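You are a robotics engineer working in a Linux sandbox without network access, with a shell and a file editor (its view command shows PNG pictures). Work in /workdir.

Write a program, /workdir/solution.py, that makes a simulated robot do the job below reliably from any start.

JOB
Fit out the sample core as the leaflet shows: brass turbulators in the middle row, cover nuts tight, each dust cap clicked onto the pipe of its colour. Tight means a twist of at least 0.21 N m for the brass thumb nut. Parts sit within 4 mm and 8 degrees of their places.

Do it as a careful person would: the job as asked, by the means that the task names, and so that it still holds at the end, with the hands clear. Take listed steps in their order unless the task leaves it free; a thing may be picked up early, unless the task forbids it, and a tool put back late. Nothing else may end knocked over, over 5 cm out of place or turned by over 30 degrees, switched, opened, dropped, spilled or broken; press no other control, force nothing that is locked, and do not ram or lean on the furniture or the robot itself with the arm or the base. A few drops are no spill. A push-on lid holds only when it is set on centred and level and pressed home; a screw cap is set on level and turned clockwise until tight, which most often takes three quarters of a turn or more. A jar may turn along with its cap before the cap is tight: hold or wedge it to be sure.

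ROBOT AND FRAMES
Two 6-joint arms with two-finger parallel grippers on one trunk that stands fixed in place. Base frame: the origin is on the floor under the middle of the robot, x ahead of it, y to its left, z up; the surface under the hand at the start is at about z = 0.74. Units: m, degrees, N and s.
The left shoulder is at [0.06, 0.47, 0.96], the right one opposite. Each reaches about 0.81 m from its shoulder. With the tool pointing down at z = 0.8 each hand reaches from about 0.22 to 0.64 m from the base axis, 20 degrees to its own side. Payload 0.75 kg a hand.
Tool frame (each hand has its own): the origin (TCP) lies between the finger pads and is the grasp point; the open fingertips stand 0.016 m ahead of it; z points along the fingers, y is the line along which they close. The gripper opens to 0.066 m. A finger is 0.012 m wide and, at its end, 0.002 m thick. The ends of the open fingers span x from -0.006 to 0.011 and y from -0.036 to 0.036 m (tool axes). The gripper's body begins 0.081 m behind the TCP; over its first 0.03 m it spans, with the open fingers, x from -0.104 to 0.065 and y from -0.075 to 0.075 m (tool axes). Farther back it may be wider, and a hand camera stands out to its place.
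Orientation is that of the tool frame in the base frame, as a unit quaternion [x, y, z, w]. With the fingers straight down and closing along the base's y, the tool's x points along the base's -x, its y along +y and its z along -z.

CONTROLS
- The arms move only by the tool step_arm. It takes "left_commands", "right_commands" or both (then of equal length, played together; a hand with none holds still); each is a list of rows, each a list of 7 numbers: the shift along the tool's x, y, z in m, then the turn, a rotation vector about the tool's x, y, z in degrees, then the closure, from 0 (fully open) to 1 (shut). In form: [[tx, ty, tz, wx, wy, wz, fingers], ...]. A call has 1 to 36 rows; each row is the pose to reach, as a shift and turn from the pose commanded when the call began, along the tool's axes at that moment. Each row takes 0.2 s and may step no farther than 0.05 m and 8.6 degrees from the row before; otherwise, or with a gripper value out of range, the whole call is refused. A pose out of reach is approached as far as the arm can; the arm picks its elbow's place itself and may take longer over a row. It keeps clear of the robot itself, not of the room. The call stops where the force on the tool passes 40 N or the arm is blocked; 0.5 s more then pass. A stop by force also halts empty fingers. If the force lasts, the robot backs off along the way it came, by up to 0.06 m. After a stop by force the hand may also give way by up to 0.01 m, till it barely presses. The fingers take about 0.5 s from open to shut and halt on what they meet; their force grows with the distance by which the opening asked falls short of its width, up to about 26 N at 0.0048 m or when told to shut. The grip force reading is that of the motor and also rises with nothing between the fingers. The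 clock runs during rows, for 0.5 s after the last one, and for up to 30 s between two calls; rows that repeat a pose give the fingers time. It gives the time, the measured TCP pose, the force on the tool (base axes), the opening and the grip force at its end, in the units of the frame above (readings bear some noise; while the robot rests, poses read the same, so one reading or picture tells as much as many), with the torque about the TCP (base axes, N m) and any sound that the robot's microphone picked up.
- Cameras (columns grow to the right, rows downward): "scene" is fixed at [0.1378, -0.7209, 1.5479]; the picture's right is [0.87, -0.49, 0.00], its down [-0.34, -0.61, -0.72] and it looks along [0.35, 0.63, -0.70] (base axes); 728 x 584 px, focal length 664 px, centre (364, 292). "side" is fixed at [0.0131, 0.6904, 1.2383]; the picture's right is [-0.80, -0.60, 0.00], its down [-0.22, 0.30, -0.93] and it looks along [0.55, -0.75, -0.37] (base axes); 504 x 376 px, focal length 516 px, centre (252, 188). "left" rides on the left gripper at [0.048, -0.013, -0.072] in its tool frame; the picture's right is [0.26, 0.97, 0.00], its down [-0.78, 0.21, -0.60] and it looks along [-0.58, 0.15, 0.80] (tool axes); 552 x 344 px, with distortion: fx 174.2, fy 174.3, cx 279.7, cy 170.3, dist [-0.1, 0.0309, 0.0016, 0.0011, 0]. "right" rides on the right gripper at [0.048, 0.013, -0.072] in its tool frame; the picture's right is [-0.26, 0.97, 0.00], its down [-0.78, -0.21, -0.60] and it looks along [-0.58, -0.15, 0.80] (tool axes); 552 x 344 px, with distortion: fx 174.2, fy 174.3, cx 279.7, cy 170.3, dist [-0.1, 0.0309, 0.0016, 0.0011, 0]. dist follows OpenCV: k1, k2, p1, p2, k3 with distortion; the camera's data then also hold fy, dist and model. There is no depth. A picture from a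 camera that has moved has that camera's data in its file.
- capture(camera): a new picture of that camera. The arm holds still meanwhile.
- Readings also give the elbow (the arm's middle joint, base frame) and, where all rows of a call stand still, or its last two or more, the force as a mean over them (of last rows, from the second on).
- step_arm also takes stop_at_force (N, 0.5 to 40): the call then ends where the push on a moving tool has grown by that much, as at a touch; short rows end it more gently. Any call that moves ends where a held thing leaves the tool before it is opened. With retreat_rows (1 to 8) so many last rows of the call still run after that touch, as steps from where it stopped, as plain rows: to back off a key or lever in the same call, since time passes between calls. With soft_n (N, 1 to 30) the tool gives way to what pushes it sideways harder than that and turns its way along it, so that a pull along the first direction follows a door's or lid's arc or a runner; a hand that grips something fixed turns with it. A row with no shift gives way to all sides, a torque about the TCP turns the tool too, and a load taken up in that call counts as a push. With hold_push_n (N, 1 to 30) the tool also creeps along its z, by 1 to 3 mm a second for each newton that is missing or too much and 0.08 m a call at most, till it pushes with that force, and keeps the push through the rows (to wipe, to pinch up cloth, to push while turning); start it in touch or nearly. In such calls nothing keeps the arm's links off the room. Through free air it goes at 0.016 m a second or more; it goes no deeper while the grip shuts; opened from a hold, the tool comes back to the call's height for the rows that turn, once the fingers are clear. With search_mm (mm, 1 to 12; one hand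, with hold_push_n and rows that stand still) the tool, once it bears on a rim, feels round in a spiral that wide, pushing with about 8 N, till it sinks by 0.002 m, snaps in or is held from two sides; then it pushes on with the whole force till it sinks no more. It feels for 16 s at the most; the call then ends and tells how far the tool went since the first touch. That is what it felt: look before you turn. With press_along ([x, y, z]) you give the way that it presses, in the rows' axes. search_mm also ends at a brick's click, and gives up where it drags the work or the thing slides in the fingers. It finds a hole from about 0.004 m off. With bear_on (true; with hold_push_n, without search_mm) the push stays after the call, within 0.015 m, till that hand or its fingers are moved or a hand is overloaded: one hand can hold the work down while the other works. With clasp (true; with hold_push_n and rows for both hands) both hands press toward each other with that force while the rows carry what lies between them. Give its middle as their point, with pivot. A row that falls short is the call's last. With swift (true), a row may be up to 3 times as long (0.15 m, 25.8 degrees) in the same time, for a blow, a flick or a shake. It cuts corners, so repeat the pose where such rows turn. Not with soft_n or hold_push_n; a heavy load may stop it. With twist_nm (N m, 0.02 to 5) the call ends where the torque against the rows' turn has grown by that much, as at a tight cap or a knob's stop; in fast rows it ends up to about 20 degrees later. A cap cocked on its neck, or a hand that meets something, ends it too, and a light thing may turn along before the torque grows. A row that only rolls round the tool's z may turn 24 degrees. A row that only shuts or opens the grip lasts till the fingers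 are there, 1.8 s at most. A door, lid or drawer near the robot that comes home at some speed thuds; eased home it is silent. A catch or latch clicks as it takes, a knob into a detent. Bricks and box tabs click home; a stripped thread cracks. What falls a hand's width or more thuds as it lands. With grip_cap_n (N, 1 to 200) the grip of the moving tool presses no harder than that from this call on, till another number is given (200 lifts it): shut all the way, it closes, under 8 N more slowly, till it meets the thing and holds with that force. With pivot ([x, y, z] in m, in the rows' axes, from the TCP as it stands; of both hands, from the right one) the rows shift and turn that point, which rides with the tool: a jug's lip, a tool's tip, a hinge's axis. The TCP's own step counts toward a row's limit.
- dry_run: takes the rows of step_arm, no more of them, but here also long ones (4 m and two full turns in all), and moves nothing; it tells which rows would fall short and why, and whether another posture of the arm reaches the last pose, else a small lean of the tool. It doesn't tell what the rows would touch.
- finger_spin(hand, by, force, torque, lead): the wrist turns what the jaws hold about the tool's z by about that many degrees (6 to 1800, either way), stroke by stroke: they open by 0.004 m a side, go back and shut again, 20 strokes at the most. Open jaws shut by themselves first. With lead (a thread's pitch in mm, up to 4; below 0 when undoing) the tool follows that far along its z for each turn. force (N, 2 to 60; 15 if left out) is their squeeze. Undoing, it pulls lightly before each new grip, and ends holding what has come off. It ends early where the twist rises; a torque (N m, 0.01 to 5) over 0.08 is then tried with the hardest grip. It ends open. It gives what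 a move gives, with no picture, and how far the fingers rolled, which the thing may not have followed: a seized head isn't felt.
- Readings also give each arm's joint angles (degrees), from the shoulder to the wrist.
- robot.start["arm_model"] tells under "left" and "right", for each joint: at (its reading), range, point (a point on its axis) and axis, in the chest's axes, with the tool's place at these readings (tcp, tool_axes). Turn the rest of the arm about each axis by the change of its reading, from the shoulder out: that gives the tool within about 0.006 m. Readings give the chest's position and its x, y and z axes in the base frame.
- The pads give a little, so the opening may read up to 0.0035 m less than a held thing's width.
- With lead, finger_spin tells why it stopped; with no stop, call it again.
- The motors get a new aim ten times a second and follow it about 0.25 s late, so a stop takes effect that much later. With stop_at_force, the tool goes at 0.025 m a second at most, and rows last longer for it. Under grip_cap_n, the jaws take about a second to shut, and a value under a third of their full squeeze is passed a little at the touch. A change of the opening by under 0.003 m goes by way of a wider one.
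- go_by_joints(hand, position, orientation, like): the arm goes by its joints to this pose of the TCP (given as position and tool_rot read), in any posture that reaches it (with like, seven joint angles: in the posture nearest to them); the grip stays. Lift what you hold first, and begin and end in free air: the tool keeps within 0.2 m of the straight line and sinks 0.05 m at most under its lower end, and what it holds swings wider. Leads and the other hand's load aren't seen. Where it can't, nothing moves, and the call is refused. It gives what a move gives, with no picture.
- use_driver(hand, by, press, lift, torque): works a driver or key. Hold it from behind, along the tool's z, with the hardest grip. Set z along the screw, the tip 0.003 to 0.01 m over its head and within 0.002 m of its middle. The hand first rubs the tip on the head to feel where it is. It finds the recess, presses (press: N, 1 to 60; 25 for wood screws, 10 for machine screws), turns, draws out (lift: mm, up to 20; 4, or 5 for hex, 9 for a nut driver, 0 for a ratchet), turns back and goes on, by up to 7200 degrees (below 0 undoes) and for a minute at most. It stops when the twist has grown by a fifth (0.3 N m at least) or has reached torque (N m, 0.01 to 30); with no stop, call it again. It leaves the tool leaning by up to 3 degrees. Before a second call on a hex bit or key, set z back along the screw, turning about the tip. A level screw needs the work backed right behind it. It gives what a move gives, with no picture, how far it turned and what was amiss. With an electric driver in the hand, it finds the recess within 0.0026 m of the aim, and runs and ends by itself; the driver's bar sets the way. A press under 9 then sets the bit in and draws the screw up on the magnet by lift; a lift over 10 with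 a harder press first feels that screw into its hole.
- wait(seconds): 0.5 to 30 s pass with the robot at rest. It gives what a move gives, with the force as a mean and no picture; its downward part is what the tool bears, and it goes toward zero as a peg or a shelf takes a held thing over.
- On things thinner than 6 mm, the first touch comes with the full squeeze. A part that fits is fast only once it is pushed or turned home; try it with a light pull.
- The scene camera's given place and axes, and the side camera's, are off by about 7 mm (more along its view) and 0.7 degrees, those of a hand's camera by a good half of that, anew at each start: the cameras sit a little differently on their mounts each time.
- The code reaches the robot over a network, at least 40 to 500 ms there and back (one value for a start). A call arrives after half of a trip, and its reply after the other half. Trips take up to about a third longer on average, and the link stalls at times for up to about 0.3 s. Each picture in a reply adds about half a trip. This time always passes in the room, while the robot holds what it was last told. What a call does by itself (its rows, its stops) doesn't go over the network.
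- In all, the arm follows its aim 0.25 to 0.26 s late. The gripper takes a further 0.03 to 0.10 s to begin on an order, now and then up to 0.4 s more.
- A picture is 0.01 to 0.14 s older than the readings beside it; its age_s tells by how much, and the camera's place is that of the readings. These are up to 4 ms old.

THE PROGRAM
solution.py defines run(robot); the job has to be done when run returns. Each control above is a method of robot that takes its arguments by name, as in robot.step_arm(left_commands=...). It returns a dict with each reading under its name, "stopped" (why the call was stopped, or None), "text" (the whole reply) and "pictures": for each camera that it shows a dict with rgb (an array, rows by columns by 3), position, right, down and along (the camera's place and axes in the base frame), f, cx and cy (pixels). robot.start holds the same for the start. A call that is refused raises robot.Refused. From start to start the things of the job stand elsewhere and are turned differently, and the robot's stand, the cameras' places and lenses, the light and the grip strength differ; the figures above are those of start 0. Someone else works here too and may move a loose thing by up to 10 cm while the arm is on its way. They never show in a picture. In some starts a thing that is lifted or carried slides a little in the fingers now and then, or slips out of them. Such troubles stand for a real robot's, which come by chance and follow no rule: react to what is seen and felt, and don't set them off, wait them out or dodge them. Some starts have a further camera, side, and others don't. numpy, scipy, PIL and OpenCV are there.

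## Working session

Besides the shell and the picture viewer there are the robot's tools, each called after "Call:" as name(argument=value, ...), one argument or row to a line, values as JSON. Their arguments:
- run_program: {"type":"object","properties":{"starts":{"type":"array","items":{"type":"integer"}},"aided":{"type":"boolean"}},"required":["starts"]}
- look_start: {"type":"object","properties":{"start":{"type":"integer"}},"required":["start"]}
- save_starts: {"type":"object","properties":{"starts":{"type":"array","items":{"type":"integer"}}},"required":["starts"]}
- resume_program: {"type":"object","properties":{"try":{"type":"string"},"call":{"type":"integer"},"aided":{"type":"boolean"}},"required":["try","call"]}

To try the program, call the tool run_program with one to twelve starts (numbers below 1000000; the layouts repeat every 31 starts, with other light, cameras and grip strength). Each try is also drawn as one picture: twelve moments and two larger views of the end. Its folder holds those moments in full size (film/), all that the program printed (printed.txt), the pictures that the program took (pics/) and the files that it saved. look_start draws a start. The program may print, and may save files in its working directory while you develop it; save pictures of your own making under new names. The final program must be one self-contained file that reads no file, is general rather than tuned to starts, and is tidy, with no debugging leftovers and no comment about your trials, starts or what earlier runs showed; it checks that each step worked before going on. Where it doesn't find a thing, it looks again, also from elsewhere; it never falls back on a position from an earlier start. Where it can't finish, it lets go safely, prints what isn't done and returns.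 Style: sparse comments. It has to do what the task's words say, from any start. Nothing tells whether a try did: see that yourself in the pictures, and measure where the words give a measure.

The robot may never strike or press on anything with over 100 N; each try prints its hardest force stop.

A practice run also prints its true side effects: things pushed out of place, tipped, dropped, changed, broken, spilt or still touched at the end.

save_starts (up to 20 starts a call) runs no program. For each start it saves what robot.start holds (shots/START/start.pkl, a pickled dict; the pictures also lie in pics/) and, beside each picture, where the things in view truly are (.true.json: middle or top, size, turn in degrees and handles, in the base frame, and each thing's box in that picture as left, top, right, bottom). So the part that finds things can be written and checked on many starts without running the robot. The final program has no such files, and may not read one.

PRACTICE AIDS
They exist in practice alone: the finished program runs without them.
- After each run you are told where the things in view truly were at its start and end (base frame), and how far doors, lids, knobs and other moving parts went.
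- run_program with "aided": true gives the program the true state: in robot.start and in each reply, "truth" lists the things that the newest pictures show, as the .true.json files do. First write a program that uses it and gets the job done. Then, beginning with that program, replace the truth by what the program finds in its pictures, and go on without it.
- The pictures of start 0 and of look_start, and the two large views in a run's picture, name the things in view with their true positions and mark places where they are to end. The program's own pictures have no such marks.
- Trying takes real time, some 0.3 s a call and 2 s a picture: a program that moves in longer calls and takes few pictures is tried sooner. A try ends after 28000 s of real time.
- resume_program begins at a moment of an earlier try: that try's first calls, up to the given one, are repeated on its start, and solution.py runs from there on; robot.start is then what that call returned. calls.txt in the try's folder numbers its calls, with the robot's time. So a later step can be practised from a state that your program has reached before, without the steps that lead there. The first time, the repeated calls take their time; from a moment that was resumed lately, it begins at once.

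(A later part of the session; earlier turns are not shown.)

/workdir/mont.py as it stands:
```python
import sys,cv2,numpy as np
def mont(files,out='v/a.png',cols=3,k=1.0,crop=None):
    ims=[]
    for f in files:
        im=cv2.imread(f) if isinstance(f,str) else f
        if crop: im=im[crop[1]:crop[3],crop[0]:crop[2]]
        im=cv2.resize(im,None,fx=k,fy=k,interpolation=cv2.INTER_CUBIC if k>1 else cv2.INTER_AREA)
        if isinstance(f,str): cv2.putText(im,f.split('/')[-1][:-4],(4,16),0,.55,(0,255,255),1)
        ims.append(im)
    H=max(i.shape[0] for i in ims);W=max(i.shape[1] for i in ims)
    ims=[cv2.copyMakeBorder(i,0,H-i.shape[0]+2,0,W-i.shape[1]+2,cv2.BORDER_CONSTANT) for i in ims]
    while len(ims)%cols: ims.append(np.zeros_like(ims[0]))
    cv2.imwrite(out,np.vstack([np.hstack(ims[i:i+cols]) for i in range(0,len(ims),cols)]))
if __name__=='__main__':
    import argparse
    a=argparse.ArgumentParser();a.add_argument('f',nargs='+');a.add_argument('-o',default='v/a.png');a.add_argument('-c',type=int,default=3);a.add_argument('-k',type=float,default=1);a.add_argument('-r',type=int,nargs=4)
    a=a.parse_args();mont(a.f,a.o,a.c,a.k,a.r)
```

View /workdir/v/a.png

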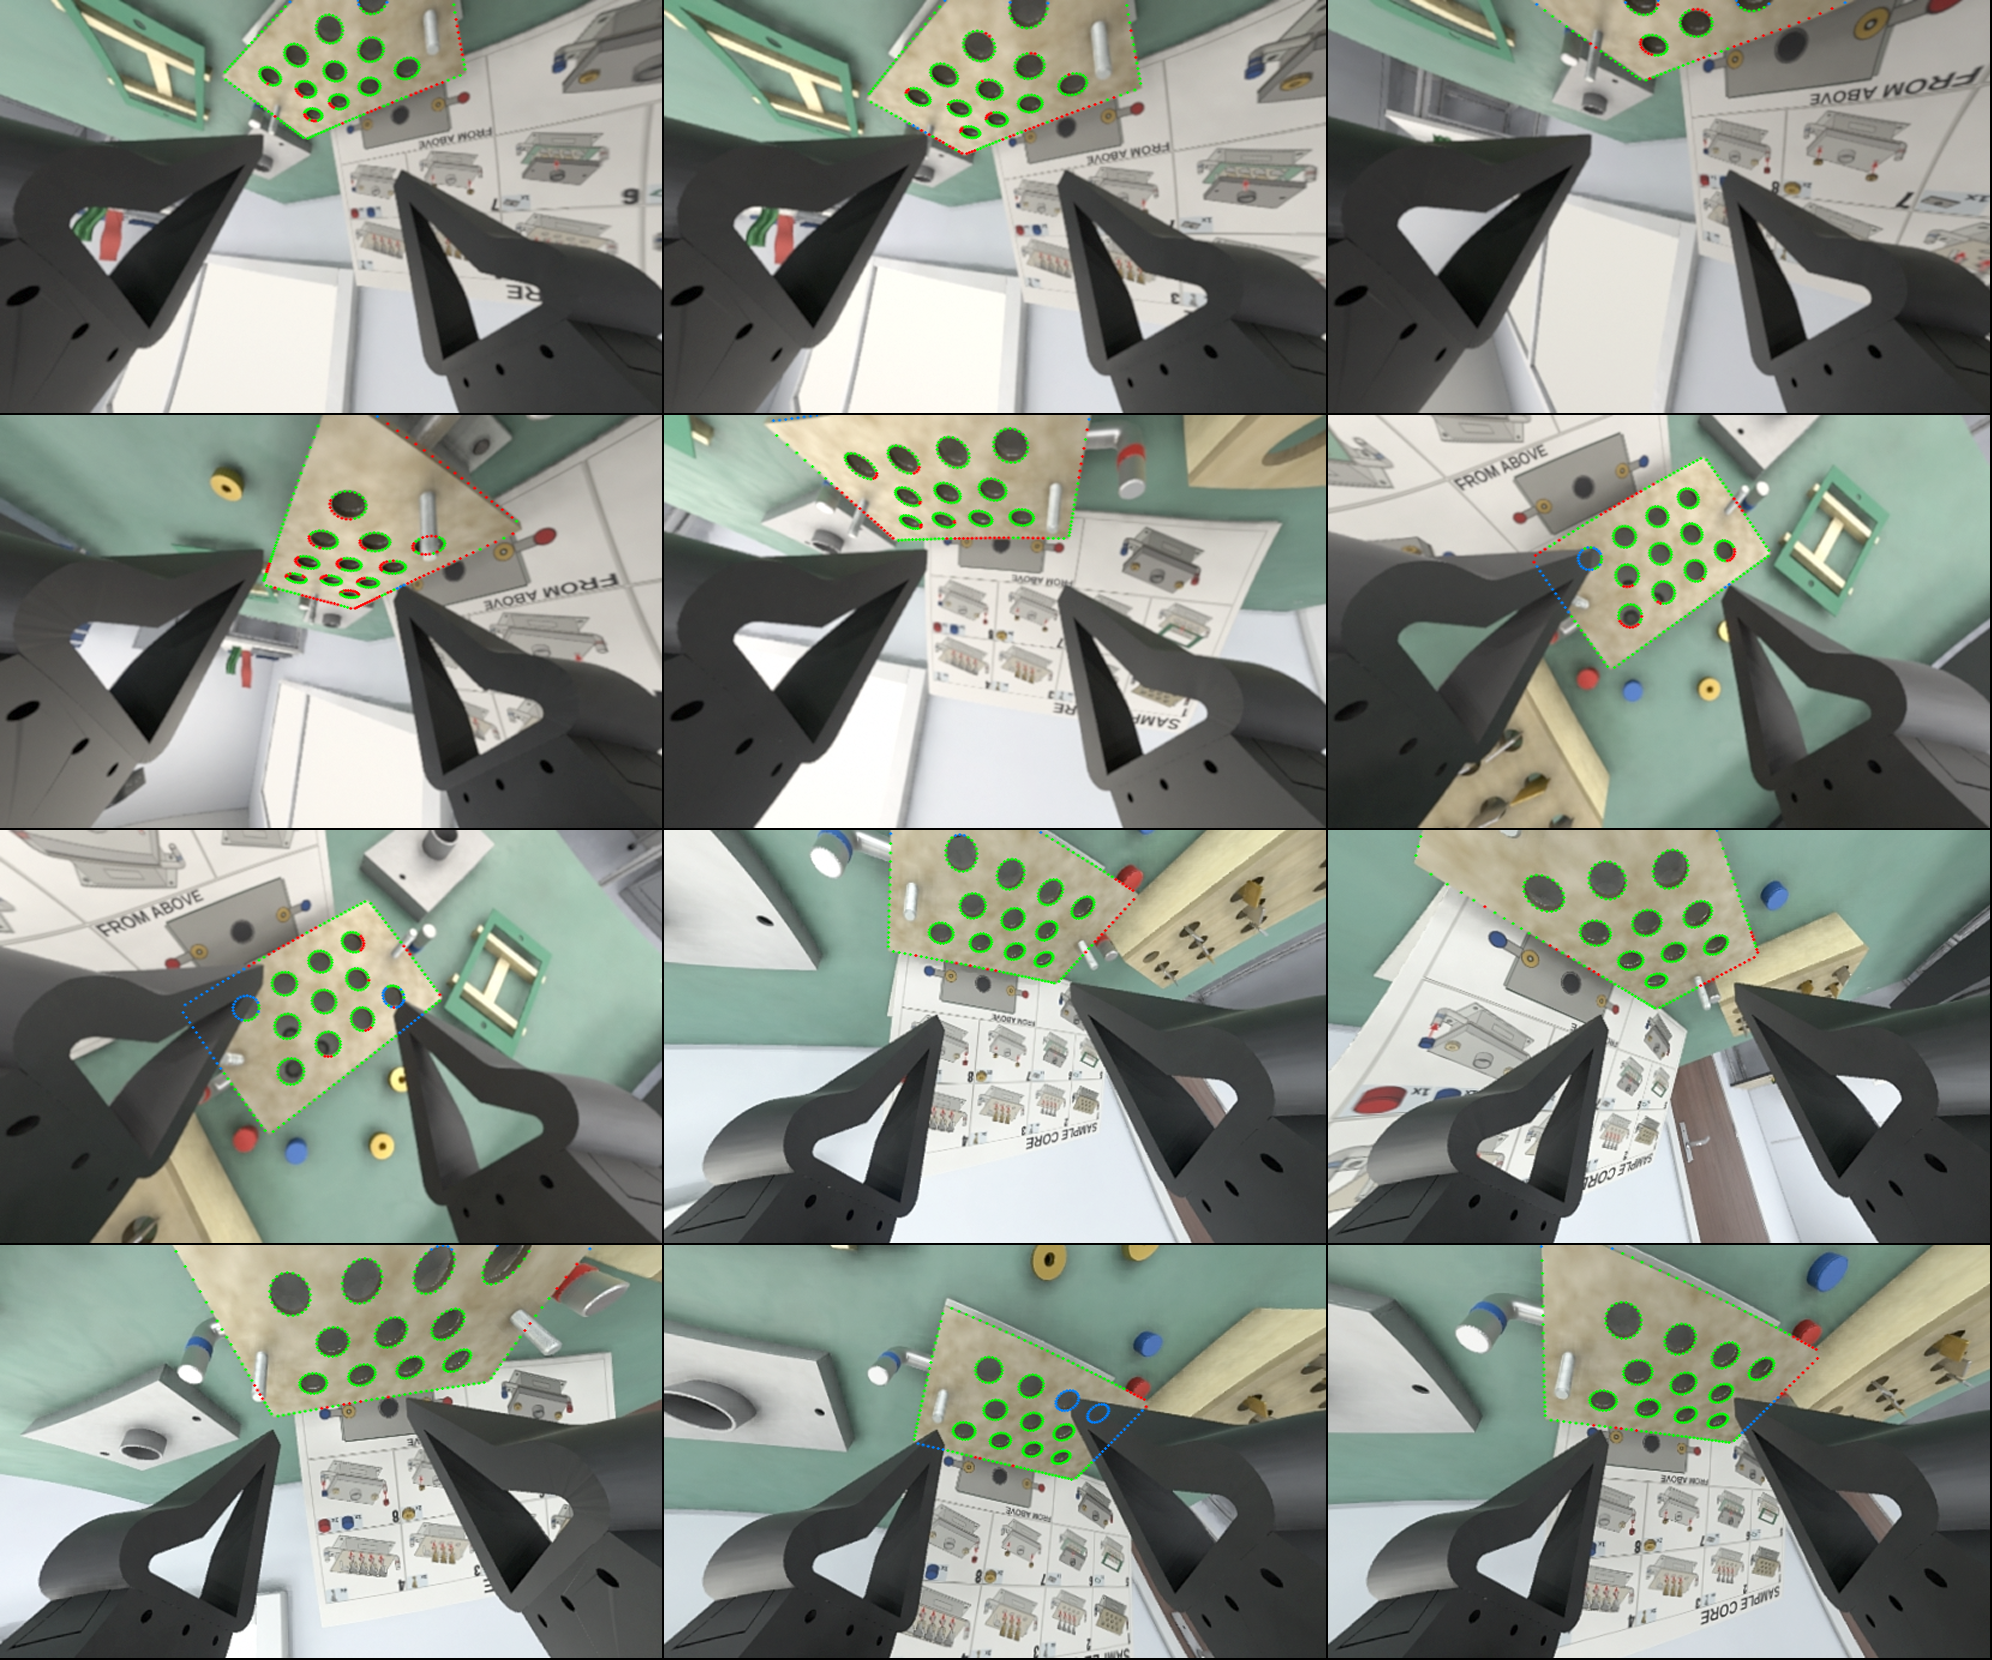

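```bash
cd /workdir; ls -la . src runs | head -100; cat src/a_geo.py; cat src/b_view.py; cat dev.py
```

```text
.:
total 124
drwxr-xr-x  8 agent agent  4096 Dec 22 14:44 .
drwxr-xr-x 22 root  root   4096 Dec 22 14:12 ..
-rw-r--r--  1 agent agent  1643 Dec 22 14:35 arm0.py
-rw-r--r--  1 agent agent  1817 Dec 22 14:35 body.py
-rw-r--r--  1 agent agent  1669 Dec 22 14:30 cam.py
-rw-r--r--  1 agent agent 35109 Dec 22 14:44 corefits.pkl
-rw-r--r--  1 agent agent  1993 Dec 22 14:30 cores.pkl
-rw-r--r--  1 agent agent  1174 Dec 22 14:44 dev.py
-rw-r--r--  1 agent agent   204 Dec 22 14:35 head.py
-rw-r--r--  1 agent agent  1184 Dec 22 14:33 kin.py
-rw-r--r--  1 agent agent  1065 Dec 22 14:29 mont.py
drwxr-xr-x  2 agent agent  4096 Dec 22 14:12 pics
drwxr-xr-x 10 agent agent  4096 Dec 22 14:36 runs
drwxr-xr-x 33 agent agent  4096 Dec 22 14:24 shots
-rw-r--r--  1 agent agent  4848 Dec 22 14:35 solution.py
drwxr-xr-x  2 agent agent  4096 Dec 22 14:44 src
drwxr-xr-x  3 agent agent  4096 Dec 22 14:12 start0
-rw-r--r--  1 agent agent  1630 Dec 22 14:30 t1.py
-rw-r--r--  1 agent agent  1183 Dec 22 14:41 t2.py
-rw-r--r--  1 agent agent   648 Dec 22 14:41 t3.py
-rw-r--r--  1 agent agent  1638 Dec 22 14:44 t4.py
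drwxr-xr-x  2 agent agent  4096 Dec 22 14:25 v

runs:
total 40
drwxr-xr-x 10 agent agent 4096 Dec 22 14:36 .
drwxr-xr-x  8 agent agent 4096 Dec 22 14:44 ..
drwxr-xr-x  4 agent agent 4096 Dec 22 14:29 003_start0
drwxr-xr-x  4 agent agent 4096 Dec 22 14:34 004_start0
drwxr-xr-x  4 agent agent 4096 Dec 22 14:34 004_start2
drwxr-xr-x  4 agent agent 4096 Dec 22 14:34 004_start9
drwxr-xr-x  4 agent agent 4096 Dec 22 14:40 005_start0
drwxr-xr-x  4 agent agent 4096 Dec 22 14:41 005_start13
drwxr-xr-x  4 agent agent 4096 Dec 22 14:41 005_start2
drwxr-xr-x  4 agent agent 4096 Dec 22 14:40 005_start9

src:
total 24
drwxr-xr-x 2 agent agent  4096 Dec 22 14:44 .
drwxr-xr-x 8 agent agent  4096 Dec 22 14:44 ..
-rw-r--r-- 1 agent agent  1819 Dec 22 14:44 a_geo.py
-rw-r--r-- 1 agent agent 10891 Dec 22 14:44 b_view.py
"""Fits out the sample core: turbulators, gasket, cover, thumb nuts and dust caps.

The joints are soft and the readings are off, so every grasp and every seating is steered by
the hand's camera: edge models of the parts are fitted to its pictures.
"""
import cv2
import numpy as np
from scipy.spatial.transform import Rotation

MM = 1e-3
DEG = np.pi / 180
X, Y, Z = np.eye(3)


class Trouble(Exception):
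    """A step did not work out."""


# ---------------------------------------------------------------- frames

def rot(w):
    return cv2.Rodrigues(np.asarray(w, float))[0]


def rotvec(R):
    return Rotation.from_matrix(R).as_rotvec()


def frame(p=(0, 0, 0), R=np.eye(3)):
    T = np.eye(4)
    T[:3, :3], T[:3, 3] = R, p
    return T


def flat(p, yaw=0.0):
    return frame(p, rot(Z * yaw))


def inv(T):
    return frame(-T[:3, :3].T @ T[:3, 3], T[:3, :3].T)


def put(T, P):
    return np.asarray(P, float) @ T[:3, :3].T + T[:3, 3]


def twist(x):
    return frame(x[:3], rot(x[3:]))


def untwist(T):
    return np.r_[T[:3, 3], rotvec(T[:3, :3])]


def shifted(T, d):
    return frame(T[:3, 3] + d, T[:3, :3])


def yaw_of(T):
    return np.arctan2(T[1, 0], T[0, 0])


def tilt_of(T):
    return np.arccos(np.clip(T[2, 2], -1, 1))


def wrap(a, period=2 * np.pi):
    return (a + period / 2) % period - period / 2


def unit(v):
    return v / np.maximum(np.linalg.norm(v, axis=-1, keepdims=True), 1e-12)


def norm(v):
    return float(np.linalg.norm(v))


def heading(a):
    return np.array([np.cos(a), np.sin(a), 0.0])


def leaning(azimuth, lean):
    """Tool axes: fingers down, leaning toward the azimuth, closing level, camera underneath."""
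    return rot(Z * azimuth) @ rot(-Y * lean) @ np.diag([-1.0, 1, -1])


def sigmas(shift, turn):
    return np.r_[np.ones(3) * shift, np.ones(3) * turn]


# ---------------------------------------------------------------- pictures and edge fitting

LIGHT, WARM, GREEN, RED, BLUE, YELLOW = range(6)
HUES = np.array([[0.3, 0.4, 0.3], [1.0, -0.6, -0.4], [-1.0, 1.0, 0.0], [1.0, -1.0, 0.0],
                 [-0.5, -0.5, 1.0], [0.7, 0.3, -1.0]], np.float32)


class View:
    """One picture, with its lens and its camera's place as read."""

    def __init__(self, pic):
        self.rgb = np.ascontiguousarray(pic["rgb"])
        u, _, v = np.linalg.svd(np.array([pic["right"], pic["down"], pic["along"]], float).T)
        self.pose = frame(pic["position"], u @ v)
        self.f = np.array([pic["f"], pic.get("fy", pic["f"])], float)
        self.c = np.array([pic["cx"], pic["cy"]], float) - 0.5
        self.dist = np.array(pic.get("dist", np.zeros(5)), float)
        self.size = np.array(self.rgb.shape[1::-1])
        self.hidden = np.zeros(self.rgb.shape[:2], np.uint8)
        self.colour = self.rgb.astype(np.float32)
        self.maps = {}

    def project(self, P):
        z = np.maximum(P[..., 2], 1e-3)
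        x, y = np.clip(P[..., 0] / z, -3, 3), np.clip(P[..., 1] / z, -3, 3)
        k1, k2, p1, p2, k3 = self.dist
        r = x * x + y * y
        g = 1 + r * (k1 + r * (k2 + r * k3))
        bent = np.stack([x * g + 2 * p1 * x * y + p2 * (r + 2 * x * x),
                         y * g + p1 * (r + 2 * y * y) + 2 * p2 * x * y], -1)
        return bent * self.f + self.c

    def rays(self, uv):
        K = np.array([[self.f[0], 0, self.c[0]], [0, self.f[1], self.c[1]], [0, 0, 1]])
        uv = np.asarray(uv, float)
        n = cv2.undistortPointsIter(uv.reshape(-1, 1, 2), K, self.dist, None, None, (3, 40, 1e-8))
        return np.concatenate([n.reshape(uv.shape), np.ones(uv.shape[:-1] + (1,))], -1)

    def sees(self, uv, margin=3):
        inside = np.all((uv > margin) & (uv < self.size - 1 - margin), -1)
        i = np.clip(np.rint(uv).astype(int), 0, self.size - 1)
        return inside & (self.hidden[i[..., 1], i[..., 0]] == 0)

    def hues(self, blur):
        if blur not in self.maps:
            self.maps[blur] = np.log(cv2.GaussianBlur(self.colour, (0, 0), blur) + 12) @ HUES.T
        return self.maps[blur]

    def sample(self, uv):
        m = uv.reshape(len(uv), -1, 2).astype(np.float32)
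        got = cv2.remap(self.colour, m, None, cv2.INTER_LINEAR, borderMode=cv2.BORDER_REPLICATE)
        return got.reshape(uv.shape[:-1] + (3,))

    def plan_view(self, T, half, step):
        """The plane z = 0 of T (in the camera's frame) seen square on; rows run along its x."""
        xs, ys = (np.arange(-h, h + step / 2, step) for h in half)
        grid = np.stack(np.broadcast_arrays(xs[:, None], ys[None, :], 0.0), -1)
        uv = self.project(put(T, grid))
        return self.sample(uv), self.sees(uv, 1), grid


class Edges:
    """Points on a model's outlines, each with its tangent, its outward side and the hue that falls there."""

    def __init__(self):
        self.parts = []

    def add(self, P, tangent, out, hue, fall, tag=0):
        n = len(P)
        if n:
            self.parts.append(np.column_stack([P, np.broadcast_to(tangent, (n, 3)), np.broadcast_to(out, (n, 3)),
                                               np.full(n, hue), np.full(n, fall), np.full(n, tag)]))

    def line(self, a, b, out, hue, fall, step=5 * MM, tag=0):
        a, b = np.asarray(a, float), np.asarray(b, float)
        n = max(2, int(norm(b - a) / step))
        self.add(a + (np.arange(n)[:, None] + 0.5) / n * (b - a), unit(b - a), out, hue, fall, tag)

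    def circle(self, centre, radius, hue, fall, n=20, facing=None, tag=0):
        a = (np.arange(n) + 0.5) * 2 * np.pi / n
        out = np.column_stack([np.cos(a), np.sin(a), np.zeros(n)])
        if facing is not None:
            out = out[out @ unit(facing * (X + Y)) > 0.15]
        self.add(np.asarray(centre) + radius * out, np.cross(Z, out), out, hue, fall, tag)

    def flanks(self, eye, foot, height, radius, hue, fall, step=2 * MM, tag=0):
        """The two sides of an upright cylinder as seen from the eye."""
        to_eye = (eye - foot) * (X + Y)
        if norm(to_eye) > 1.5 * radius:
            for sign in (-1, 1):
                out = rot(Z * sign * np.arccos(radius / norm(to_eye))) @ unit(to_eye)
                self.line(foot + radius * out, foot + radius * out + height * Z, out, hue, fall, step, tag)

    def drum(self, eye, foot, height, radius, hue, fall, n=36, tag=0):
        """The whole outline of an upright cylinder seen from above."""
        foot = np.asarray(foot, float)
        if norm((eye - foot)[:2]) < radius:
            return self.circle(foot + height * Z, radius, hue, fall, n, tag=tag)
        self.circle(foot + height * Z, radius, hue, fall, n, foot - eye, tag)
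        self.circle(foot, radius, hue, fall, n, eye - foot, tag)
        self.flanks(eye, foot, height, radius, hue, fall, tag=tag)

    def slab(self, eye, half, low, high, hue, fall, step=5 * MM, window=False, tag=0):
        """The outline of a flat box, or of a window in one, seen from above."""
        for out, along, d, w in ((X, Y, *half), (-X, Y, *half), (Y, X, *half[::-1]), (-Y, X, *half[::-1])):
            near = (eye @ out > d) != window
            mid = d * out + (low if near else high) * Z
            ends = (w - 2 * MM) * along
            self.line(mid - ends, mid + ends, -out if window else out, hue, fall, step, tag)

    def done(self):
        e = np.vstack(self.parts)
        self.P, self.tangent, self.out = e[:, :3], e[:, 3:6], e[:, 6:9]
        self.hue, self.fall, self.tag = e[:, 9].astype(int), e[:, 10], e[:, 11].astype(int)
        return self


class Fit:
    """A model's pose in the camera's frame, and how much of its outline was found."""

    def __init__(self, T, found, shown, tag, rms, cov):
        self.T, self.found, self.shown, self.tag, self.rms, self.cov = T, found, shown, tag, rms, cov
        self.count = int(found.sum())
        self.share = self.count / max(int(shown.sum()), 1)


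def edges_of(model, T):
    return model(inv(T)[:3, 3]).done()


def find_edges(view, T, e, reach):
    """Looks across each model edge for the nearest fitting step in its hue."""
    P = put(T, e.P)
    uv = view.project(P)
    along = unit(view.project(P + 1e-4 * e.tangent @ T[:3, :3].T) - uv)
    across = np.column_stack([-along[:, 1], along[:, 0]])
    across *= np.sign(np.sum(across * (view.project(P + 1e-4 * e.out @ T[:3, :3].T) - uv), 1))[:, None]
    shown = view.sees(uv) & view.sees(uv + 1.5 * across) & view.sees(uv - 1.5 * across) & (P[:, 2] > 0.01)
    s = np.arange(-np.ceil(reach) - 3, np.ceil(reach) + 3.1, 0.5)
    line = uv[:, None] + s[:, None] * across[:, None]
    colour = sum(view.sample(line + k * along[:, None]) for k in (-0.8, 0, 0.8)) / 3
    hue = np.einsum("nsc,nc->ns", np.log(colour + 12), HUES[e.hue])
    drop = (hue[:, :-6] + hue[:, 1:-5] + hue[:, 2:-4] - hue[:, 4:-2] - hue[:, 5:-1] - hue[:, 6:]) / 3
    drop /= e.fall[:, None]
    peak = np.zeros_like(drop, bool)
    peak[:, 1:-1] = (drop[:, 1:-1] >= drop[:, :-2]) & (drop[:, 1:-1] > drop[:, 2:])
    merit = np.minimum(drop, 1.0) * np.exp(-0.5 * (s[3:-3] / (0.8 * reach)) ** 2) * (peak & (drop > 0.2))
    k, rows = merit.argmax(1), np.arange(len(P))
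    # The edge lies where the colour is halfway between those of its two sides.
    near = colour[rows[:, None], np.clip(k[:, None] + 3 + np.arange(-4, 5), 0, len(s) - 1)]
    a, b = near[:, :2].mean(1), near[:, -2:].mean(1)
    w = HUES[e.hue] / ((a + b) / 2 + 12)
    span = np.sum((a - b) * w, 1)
    part = np.einsum("nsc,nc->ns", near[:, 1:-1] - b[:, None], w) / np.where(np.abs(span) > 1e-3, span, 1)[:, None]
    offset = s[k + 3] + np.clip(np.clip(part, 0, 1).sum(1) * 0.5 - 1.75, -1, 1)
    found = shown & (merit[rows, k] > 0) & view.sees(uv + offset[:, None] * across)
    return uv + offset[:, None] * across, across, np.minimum(drop[rows, k], 1.0) * found, shown


def refine(view, model, T, sigma, reaches=(5, 3, 2, 1.5), prior=None):
    """Gauss-Newton fit of a model's pose to the edges in a picture; sigma is how well the prior is known."""
    prior = T if prior is None else prior
    sigma = np.maximum(sigma, 1e-7)
    for reach in reaches:
        e = edges_of(model, T)
        target, across, strength, shown = find_edges(view, T, e, reach)
        for scale in (0.5 * reach, 0.3 * reach, 0.25 * reach):
            uv = view.project(put(T, e.P))
            miss = np.sum((target - uv) * across, 1)
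            J = np.column_stack([np.sum((view.project(put(T @ twist(d), e.P)) - uv) * across, 1) / 1e-6
                                 for d in np.eye(6) * 1e-6])
            w = strength / (1 + (miss / scale) ** 2) ** 2 / (0.5 + 0.5 * scale) ** 2
            H = J.T @ (J * w[:, None]) + np.diag(sigma ** -2.0)
            T = T @ twist(np.linalg.solve(H, J.T @ (w * miss) + untwist(inv(T) @ prior) / sigma ** 2))
    miss = np.sum((target - view.project(put(T, e.P))) * across, 1)
    found = (strength > 0.25) & (np.abs(miss) < 0.9)
    rms = float(np.sqrt(np.mean(miss[found] ** 2))) if found.any() else 9.0
    return Fit(T, found, shown, e.tag, rms, np.linalg.inv(H))


def search(view, model, T, draw, gap=2.5 * MM, count=700, rounds=5, seed=0):
    """Coarse search: poses drawn about T are bred toward the best contrast across the model's edges."""
    rng = np.random.default_rng(seed)
    e = edges_of(model, T)
    uv = view.project(put(T, e.P))
    pick = np.flatnonzero(np.all((uv > -40) & (uv < view.size + 40), 1))
    if len(pick) < 8:
        return T
    pick = rng.permutation(pick)[:140]
    P = np.stack([e.P[pick] - gap * e.out[pick], e.P[pick] + gap * e.out[pick]]).reshape(-1, 3)
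    hues = view.hues(1.0)
    z = rng.normal(size=(3 * count, draw.shape[1]))
    z[0] = 0
    for k in range(rounds):
        x = z @ draw.T
        R = T[:3, :3] @ Rotation.from_rotvec(x[:, 3:]).as_matrix()
        Q = P.astype(np.float32) @ R.transpose(0, 2, 1).astype(np.float32) + put(T, x[:, :3])[:, None]
        uv = view.project(Q).reshape(len(z), 2, -1, 2)
        i = np.clip(np.rint(uv).astype(int), 0, view.size - 1)
        value = hues[i[..., 1], i[..., 0], e.hue[pick]]
        seen = view.sees(uv, 1).all(1)
        gain = np.where(seen, np.clip((value[:, 0] - value[:, 1]) / e.fall[pick], -0.5, 1), 0.25)
        score = gain.sum(1) - 0.5 * np.sum(z * z, 1)
        best = z[np.argsort(-score)[:max(3, 24 >> k)]]
        z = best[rng.integers(len(best), size=count)] + rng.normal(size=(count, z.shape[1])) * 0.3 * 0.62 ** k
        z[:len(best)] = best
    return T @ twist(draw @ best[0])


def spread(T, sigma, swing):
    """Columns that span where a thing may appear: its own doubt, and the camera's swinging about the hand."""
    R, p = T[:3, :3], T[:3, 3] - 0.09 * Z
    return np.column_stack([np.diag(sigma)] + [swing * np.r_[R.T @ np.cross(a, p), R.T @ a] for a in np.eye(3)])


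import pickle,json,glob,os,sys,time
import numpy as np,cv2
from mont import mont
np.set_printoptions(precision=2,suppress=True,linewidth=220)
for _f in sorted(glob.glob('/workdir/src/[a-y]_*.py')): exec(compile(open(_f).read(),_f,'exec'))
def start(s): return pickle.load(open(f'/workdir/shots/{s}/start.pkl','rb'))
def truth(s):
    T={}
    for c in ('scene','side','left','right'):
        for t in json.load(open(f'/workdir/shots/{s}/pics/000_{c}.true.json'))['things']: T[(t['name'],tuple(t['centre']))]=t
    return list(T.values())
def draw(view,items,k=2,gamma=.8,crop=None):
    im=(255*(view.rgb[...,::-1]/255.)**gamma).astype(np.uint8)
    im=cv2.resize(im,None,fx=k,fy=k,interpolation=cv2.INTER_CUBIC)
    for model,T in items:
        e=edges_of(model,T);t,a,st,sh=find_edges(view,T,e,1.5);uv=view.project(put(T,e.P));m=np.abs(np.sum((t-uv)*a,1))
        for u,s,h,d in zip(uv,st,sh,m):
            if np.abs(u).max()<2000: cv2.circle(im,tuple(int(x*16) for x in (u+.5)*k-.5),14,(0,255,0) if s>.25 and d<.9 else (0,0,255) if h else (255,128,0),-1,cv2.LINE_AA,4)
    return im if crop is None else im[int(crop[1]*k):int(crop[3]*k),int(crop[0]*k):int(crop[2]*k)]
```

```bash
cd /workdir; cat kin.py head.py arm0.py body.py t4.py mont.py
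```

```text
import numpy as np
from scipy.spatial.transform import Rotation as Ro
def rv(w): return Ro.from_rotvec(w).as_matrix()
def lg(R): return Ro.from_matrix(R).as_rotvec()
def tool(az,tilt,flip=False,roll=0):
    R=Ro.from_euler('ZY',[az,-tilt],degrees=True).as_matrix()@np.diag([-1.,1,-1])
    return R@rv([0,0,np.radians(roll+180*flip)])
class Kin:
    J=[0,1,3,4,5,6]
    def __init__(s,m,chest):
        s.at=np.radians(m['at'])[s.J];s.ax=np.array(m['axis'])[s.J];s.ax/=np.linalg.norm(s.ax,axis=1)[:,None]
        s.pt=np.array(m['point'])[s.J]+chest;s.p=np.array(m['tcp'])+chest
        u,_,v=np.linalg.svd(np.array(m['tool_axes']).T);s.R=u@v
    def fk(s,q):
        R=np.eye(3);t=np.zeros(3);A=[];P=[]
        for a,p,d in zip(s.ax,s.pt,q-s.at):
            A.append(R@a);P.append(R@p+t);r=rv(a*d);t=t+R@(p-r@p);R=R@r
        p=R@s.p+t;A=np.array(A)
        return p,R@s.R,np.vstack([np.cross(A,p-np.array(P)).T,A.T])
    def ik(s,p,R,q):
        q=q.copy()
        for i in range(60):
            a,B,J=s.fk(q);e=np.r_[p-a,lg(R@B.T)]
            if np.abs(e).max()<1e-7:break
            d=np.linalg.solve(J.T@J+1e-6*np.eye(6),J.T@e);q+=d*min(1,.3/np.abs(d).max())
        return q
import numpy as np, pickle, time
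from scipy.spatial.transform import Rotation as Ro
np.set_printoptions(suppress=True,linewidth=200)
LOG=[]
_F=open('log.txt','w')
def PR(*a): print(*a,file=_F,flush=True)
class Arm:
    def __init__(s,robot,h):
        s.r=robot;s.h=h;s.k=Kin(robot.start['arm_model'][h],np.array([0,0,.96]));s.q=s.k.at.copy();s.upd(robot.start);s.cp=s.p.copy();s.cR=s.R.copy();s.g=0.
    def upd(s,r):
        s.last=r;s.p=np.array(r[s.h+'_position']);s.R=Ro.from_quat(r[s.h+'_tool_rot']).as_matrix();s.q=s.k.ik(s.p,s.R,np.radians(r[s.h+'_joint angles'])[s.k.J])
    def path(s,poses,g=None,tag='',**k):
        g=s.g if g is None else g
        rows=[[float(x) for x in list(s.cR.T@(p-s.cp))+list(np.degrees(lg(s.cR.T@R)))+[g]] for p,R in poses]
        t=time.time()
        r=s.r.step_arm(**{s.h+'_commands':rows},**k)
        s.cp,s.cR=np.array(poses[-1][0],float),poses[-1][1];s.g=g;s.upd(r)
        qc=s.k.ik(s.cp,s.cR,s.q)
        extra=[l for l in r['text'].split('\n') if not l.startswith(('time_s','left_','right_','chest','left joints','right joints'))]
        PR(tag,s.h[0],s.cp.round(4),'e',((s.p-s.cp)*1e3).round(1),'dq',np.degrees(s.q-qc).round(2),'F',r[s.h+'_force'],r[s.h+'_moment'],r['stopped'] or '',np.degrees(s.q).round(0),'t',r['time_s'],'w%.1f'%(time.time()-t),extra or '')
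        LOG.append(('move',s.h,s.cp,s.cR,qc,s.q,{a:b for a,b in r.items() if a!='pictures'}))
        return r
    def go(s,p,R,g=None,v=0.04,hold=0,**k):
        d=np.array(p)-s.cp;w=lg(s.cR.T@R)
        n=int(max(1,np.ceil(np.linalg.norm(d)/v),np.ceil(np.degrees(np.linalg.norm(w))/8)))
        P=[(s.cp+d*i/n,s.cR@rv(w*i/n)) for i in range(1,n+1)]
        return s.path(P+[P[-1]]*hold,g,**k)
    def pic(s,c=None):
        r=s.r.capture(camera=c or s.h);LOG.append(('pic',c or s.h,r,s.last[s.h+'_opening'],s.q,s.p,s.R));return r
def wiggle(A,p,R,n,rng,pics):
    A.go(p,R);q0=A.k.ik(np.array(p),R,A.q);d=np.zeros(6);sg=np.ones(6)
    amp=np.radians([.8,2.2,1.8,2,2,2])
    for i in range(n):
        st=amp*rng.choice([.08,.15,.3,.6],6)
        sg=np.where(np.abs(d+sg*st)>amp,-sg,sg);d=d+sg*st
        A.go(*A.k.fk(q0+d)[:2],tag='wig',v=.045)
        if pics and i%pics==0: A.pic()
def run(robot):
    rng=np.random.default_rng(0)
    L=Arm(robot,'left');Rr=Arm(robot,'right')
    Rr.go([0.25,-0.40,1.0],tool(20,0))
    R=tool(-48,35);p=np.array([.50,-.02,.91])
    L.go(p+[0,0,.04],R);L.pic()
    wiggle(L,p,R,40,rng,2)
    for az,t,fl,pp in ((-48,45,0,[.52,-.04,.90]),(-48,55,0,[.54,-.06,.92]),(-75,40,0,[.50,0,.90]),(-20,40,0,[.50,0,.91]),(-48,40,0,[.52,-.02,.94]),(-48,40,1,[.50,-.02,.94]),(-48,45,1,[.52,-.04,.90]),(-48,35,1,[.50,0,.90])):
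        L.go(pp,tool(az,t,False,179*fl));L.pic()
    L.pic('scene');L.pic('side')
    L.go([.48,.2,.94],tool(-48,35,False,90))
    for az,t,pp in ((-77,35,[.48,.20,.89]),(-77,35,[.50,.17,.88]),(-77,0,[.46,.22,.9]),(13,20,[.46,.22,.9]),(-110,30,[.44,.2,.9])):
        L.go(pp,tool(az,t));L.pic()
    wiggle(L,[.45,.2,.91],tool(-90,30),30,rng,3)
    L.go([.3,.4,1.0],tool(-20,0))
    for az,t,pp in ((40,30,[.52,-.1,.94]),(40,40,[.55,-.05,.90]),(70,30,[.53,-.08,.90]),(10,30,[.53,-.1,.90]),(40,10,[.50,-.12,.90])):
        Rr.go(pp,tool(az,t));Rr.pic()
    wiggle(Rr,[.52,-.10,.91],tool(40,25),30,rng,2)
    for az,t,pp in ((10,20,[.48,-.30,.88]),(60,20,[.48,-.33,.87]),(10,0,[.44,-.33,.90]),(10,30,[.66,-.34,.88]),(50,30,[.66,-.34,.88]),(-20,30,[.64,-.34,.90])):
        Rr.go(pp,tool(az,t));Rr.pic()
    Rr.go([.4,-.3,.95],tool(0,0))
    for g in (0,.25,.5,.75,.9,1):
        Rr.go(Rr.cp,Rr.cR,g=g,hold=2);Rr.pic()
        L.go(L.cp,L.cR,g=g,hold=2);L.pic()
    pickle.dump(LOG,open('log.pkl','wb'))
from dev import *
H=np.array([(.032,y,0) for y in(-.057,-.019,.019,.057)]+[(0,y,0) for y in(-.038,0,.038)]+[(-.032,y,0) for y in(-.057,-.019,.019,.057)])
def core(eye):
    e=Edges()
    for h in H: e.circle(h,.0105,LIGHT,-.6,24)
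    e.slab(eye,(.062,.1),-.004,0,WARM,.2,tag=1)
    return e
def darkmask(v):
    g=cv2.GaussianBlur(v.colour,(0,0),1);d=((g.max(2)<75)&(g.max(2)-g.min(2)<14)).astype(np.uint8)
    d=cv2.morphologyEx(d,cv2.MORPH_OPEN,np.ones((3,3),np.uint8));n,l=cv2.connectedComponents(d);k=np.unique(l[-2]);v.hidden=cv2.dilate(np.isin(l,k[k>0]).astype(np.uint8),np.ones((3,3),np.uint8))
if __name__=='__main__':
  C=pickle.load(open('cores.pkl','rb'));out={}
  for s in (0,2,9,13):
    L=[m for m in pickle.load(open(f'runs/005_start{s}/log.pkl','rb')) if m[0]=='pic' and m[1] in('left','right')]
    W=flat([C[s][0],C[s][1]+.003,.812]);ims=[];out[s]=[]
    for i,m in enumerate(L):
        if not(i<29 or 44<=i<64): continue
        v=View(m[2]['pictures'][m[1]]);darkmask(v);T=inv(v.pose)@W;t=time.time()
        T1=search(v,core,T,spread(T,sigmas(.007,1*DEG),3*DEG),gap=.003)
        f=refine(v,core,T1,sigmas(.02,10*DEG));Tc=W@inv(f.T)
        tool_r=frame(m[5],m[6]);he=inv(tool_r)@v.pose;tool_t=Tc@inv(he)
        if s==9 or f.share<.6: print(s,i,m[1][0],f.count,'%.2f %.2f'%(f.share,f.rms),'dp',(tool_t[:3,3]-tool_r[:3,3])*1e3,'dR(tool)',rotvec(tool_r[:3,:3].T@tool_t[:3,:3])/DEG,'q',m[4]/DEG,'%.2f'%(time.time()-t))
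        out[s].append((i,m[1],f.T,f.share))
        if i in(0,5,22,23,24,26,27,44,46,47,48,55):ims.append(draw(v,[(core,f.T)],1.2))
    if s==9:mont(ims)
  pickle.dump(out,open('corefits.pkl','wb'))
import sys,cv2,numpy as np
def mont(files,out='v/a.png',cols=3,k=1.0,crop=None):
    ims=[]
    for f in files:
        im=cv2.imread(f) if isinstance(f,str) else f
        if crop: im=im[crop[1]:crop[3],crop[0]:crop[2]]
        im=cv2.resize(im,None,fx=k,fy=k,interpolation=cv2.INTER_CUBIC if k>1 else cv2.INTER_AREA)
        if isinstance(f,str): cv2.putText(im,f.split('/')[-1][:-4],(4,16),0,.55,(0,255,255),1)
        ims.append(im)
    H=max(i.shape[0] for i in ims);W=max(i.shape[1] for i in ims)
    ims=[cv2.copyMakeBorder(i,0,H-i.shape[0]+2,0,W-i.shape[1]+2,cv2.BORDER_CONSTANT) for i in ims]
    while len(ims)%cols: ims.append(np.zeros_like(ims[0]))
    cv2.imwrite(out,np.vstack([np.hstack(ims[i:i+cols]) for i in range(0,len(ims),cols)]))
if __name__=='__main__':
    import argparse
    a=argparse.ArgumentParser();a.add_argument('f',nargs='+');a.add_argument('-o',default='v/a.png');a.add_argument('-c',type=int,default=3);a.add_argument('-k',type=float,default=1);a.add_argument('-r',type=int,nargs=4)
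    a=a.parse_args();mont(a.f,a.o,a.c,a.k,a.r)
```

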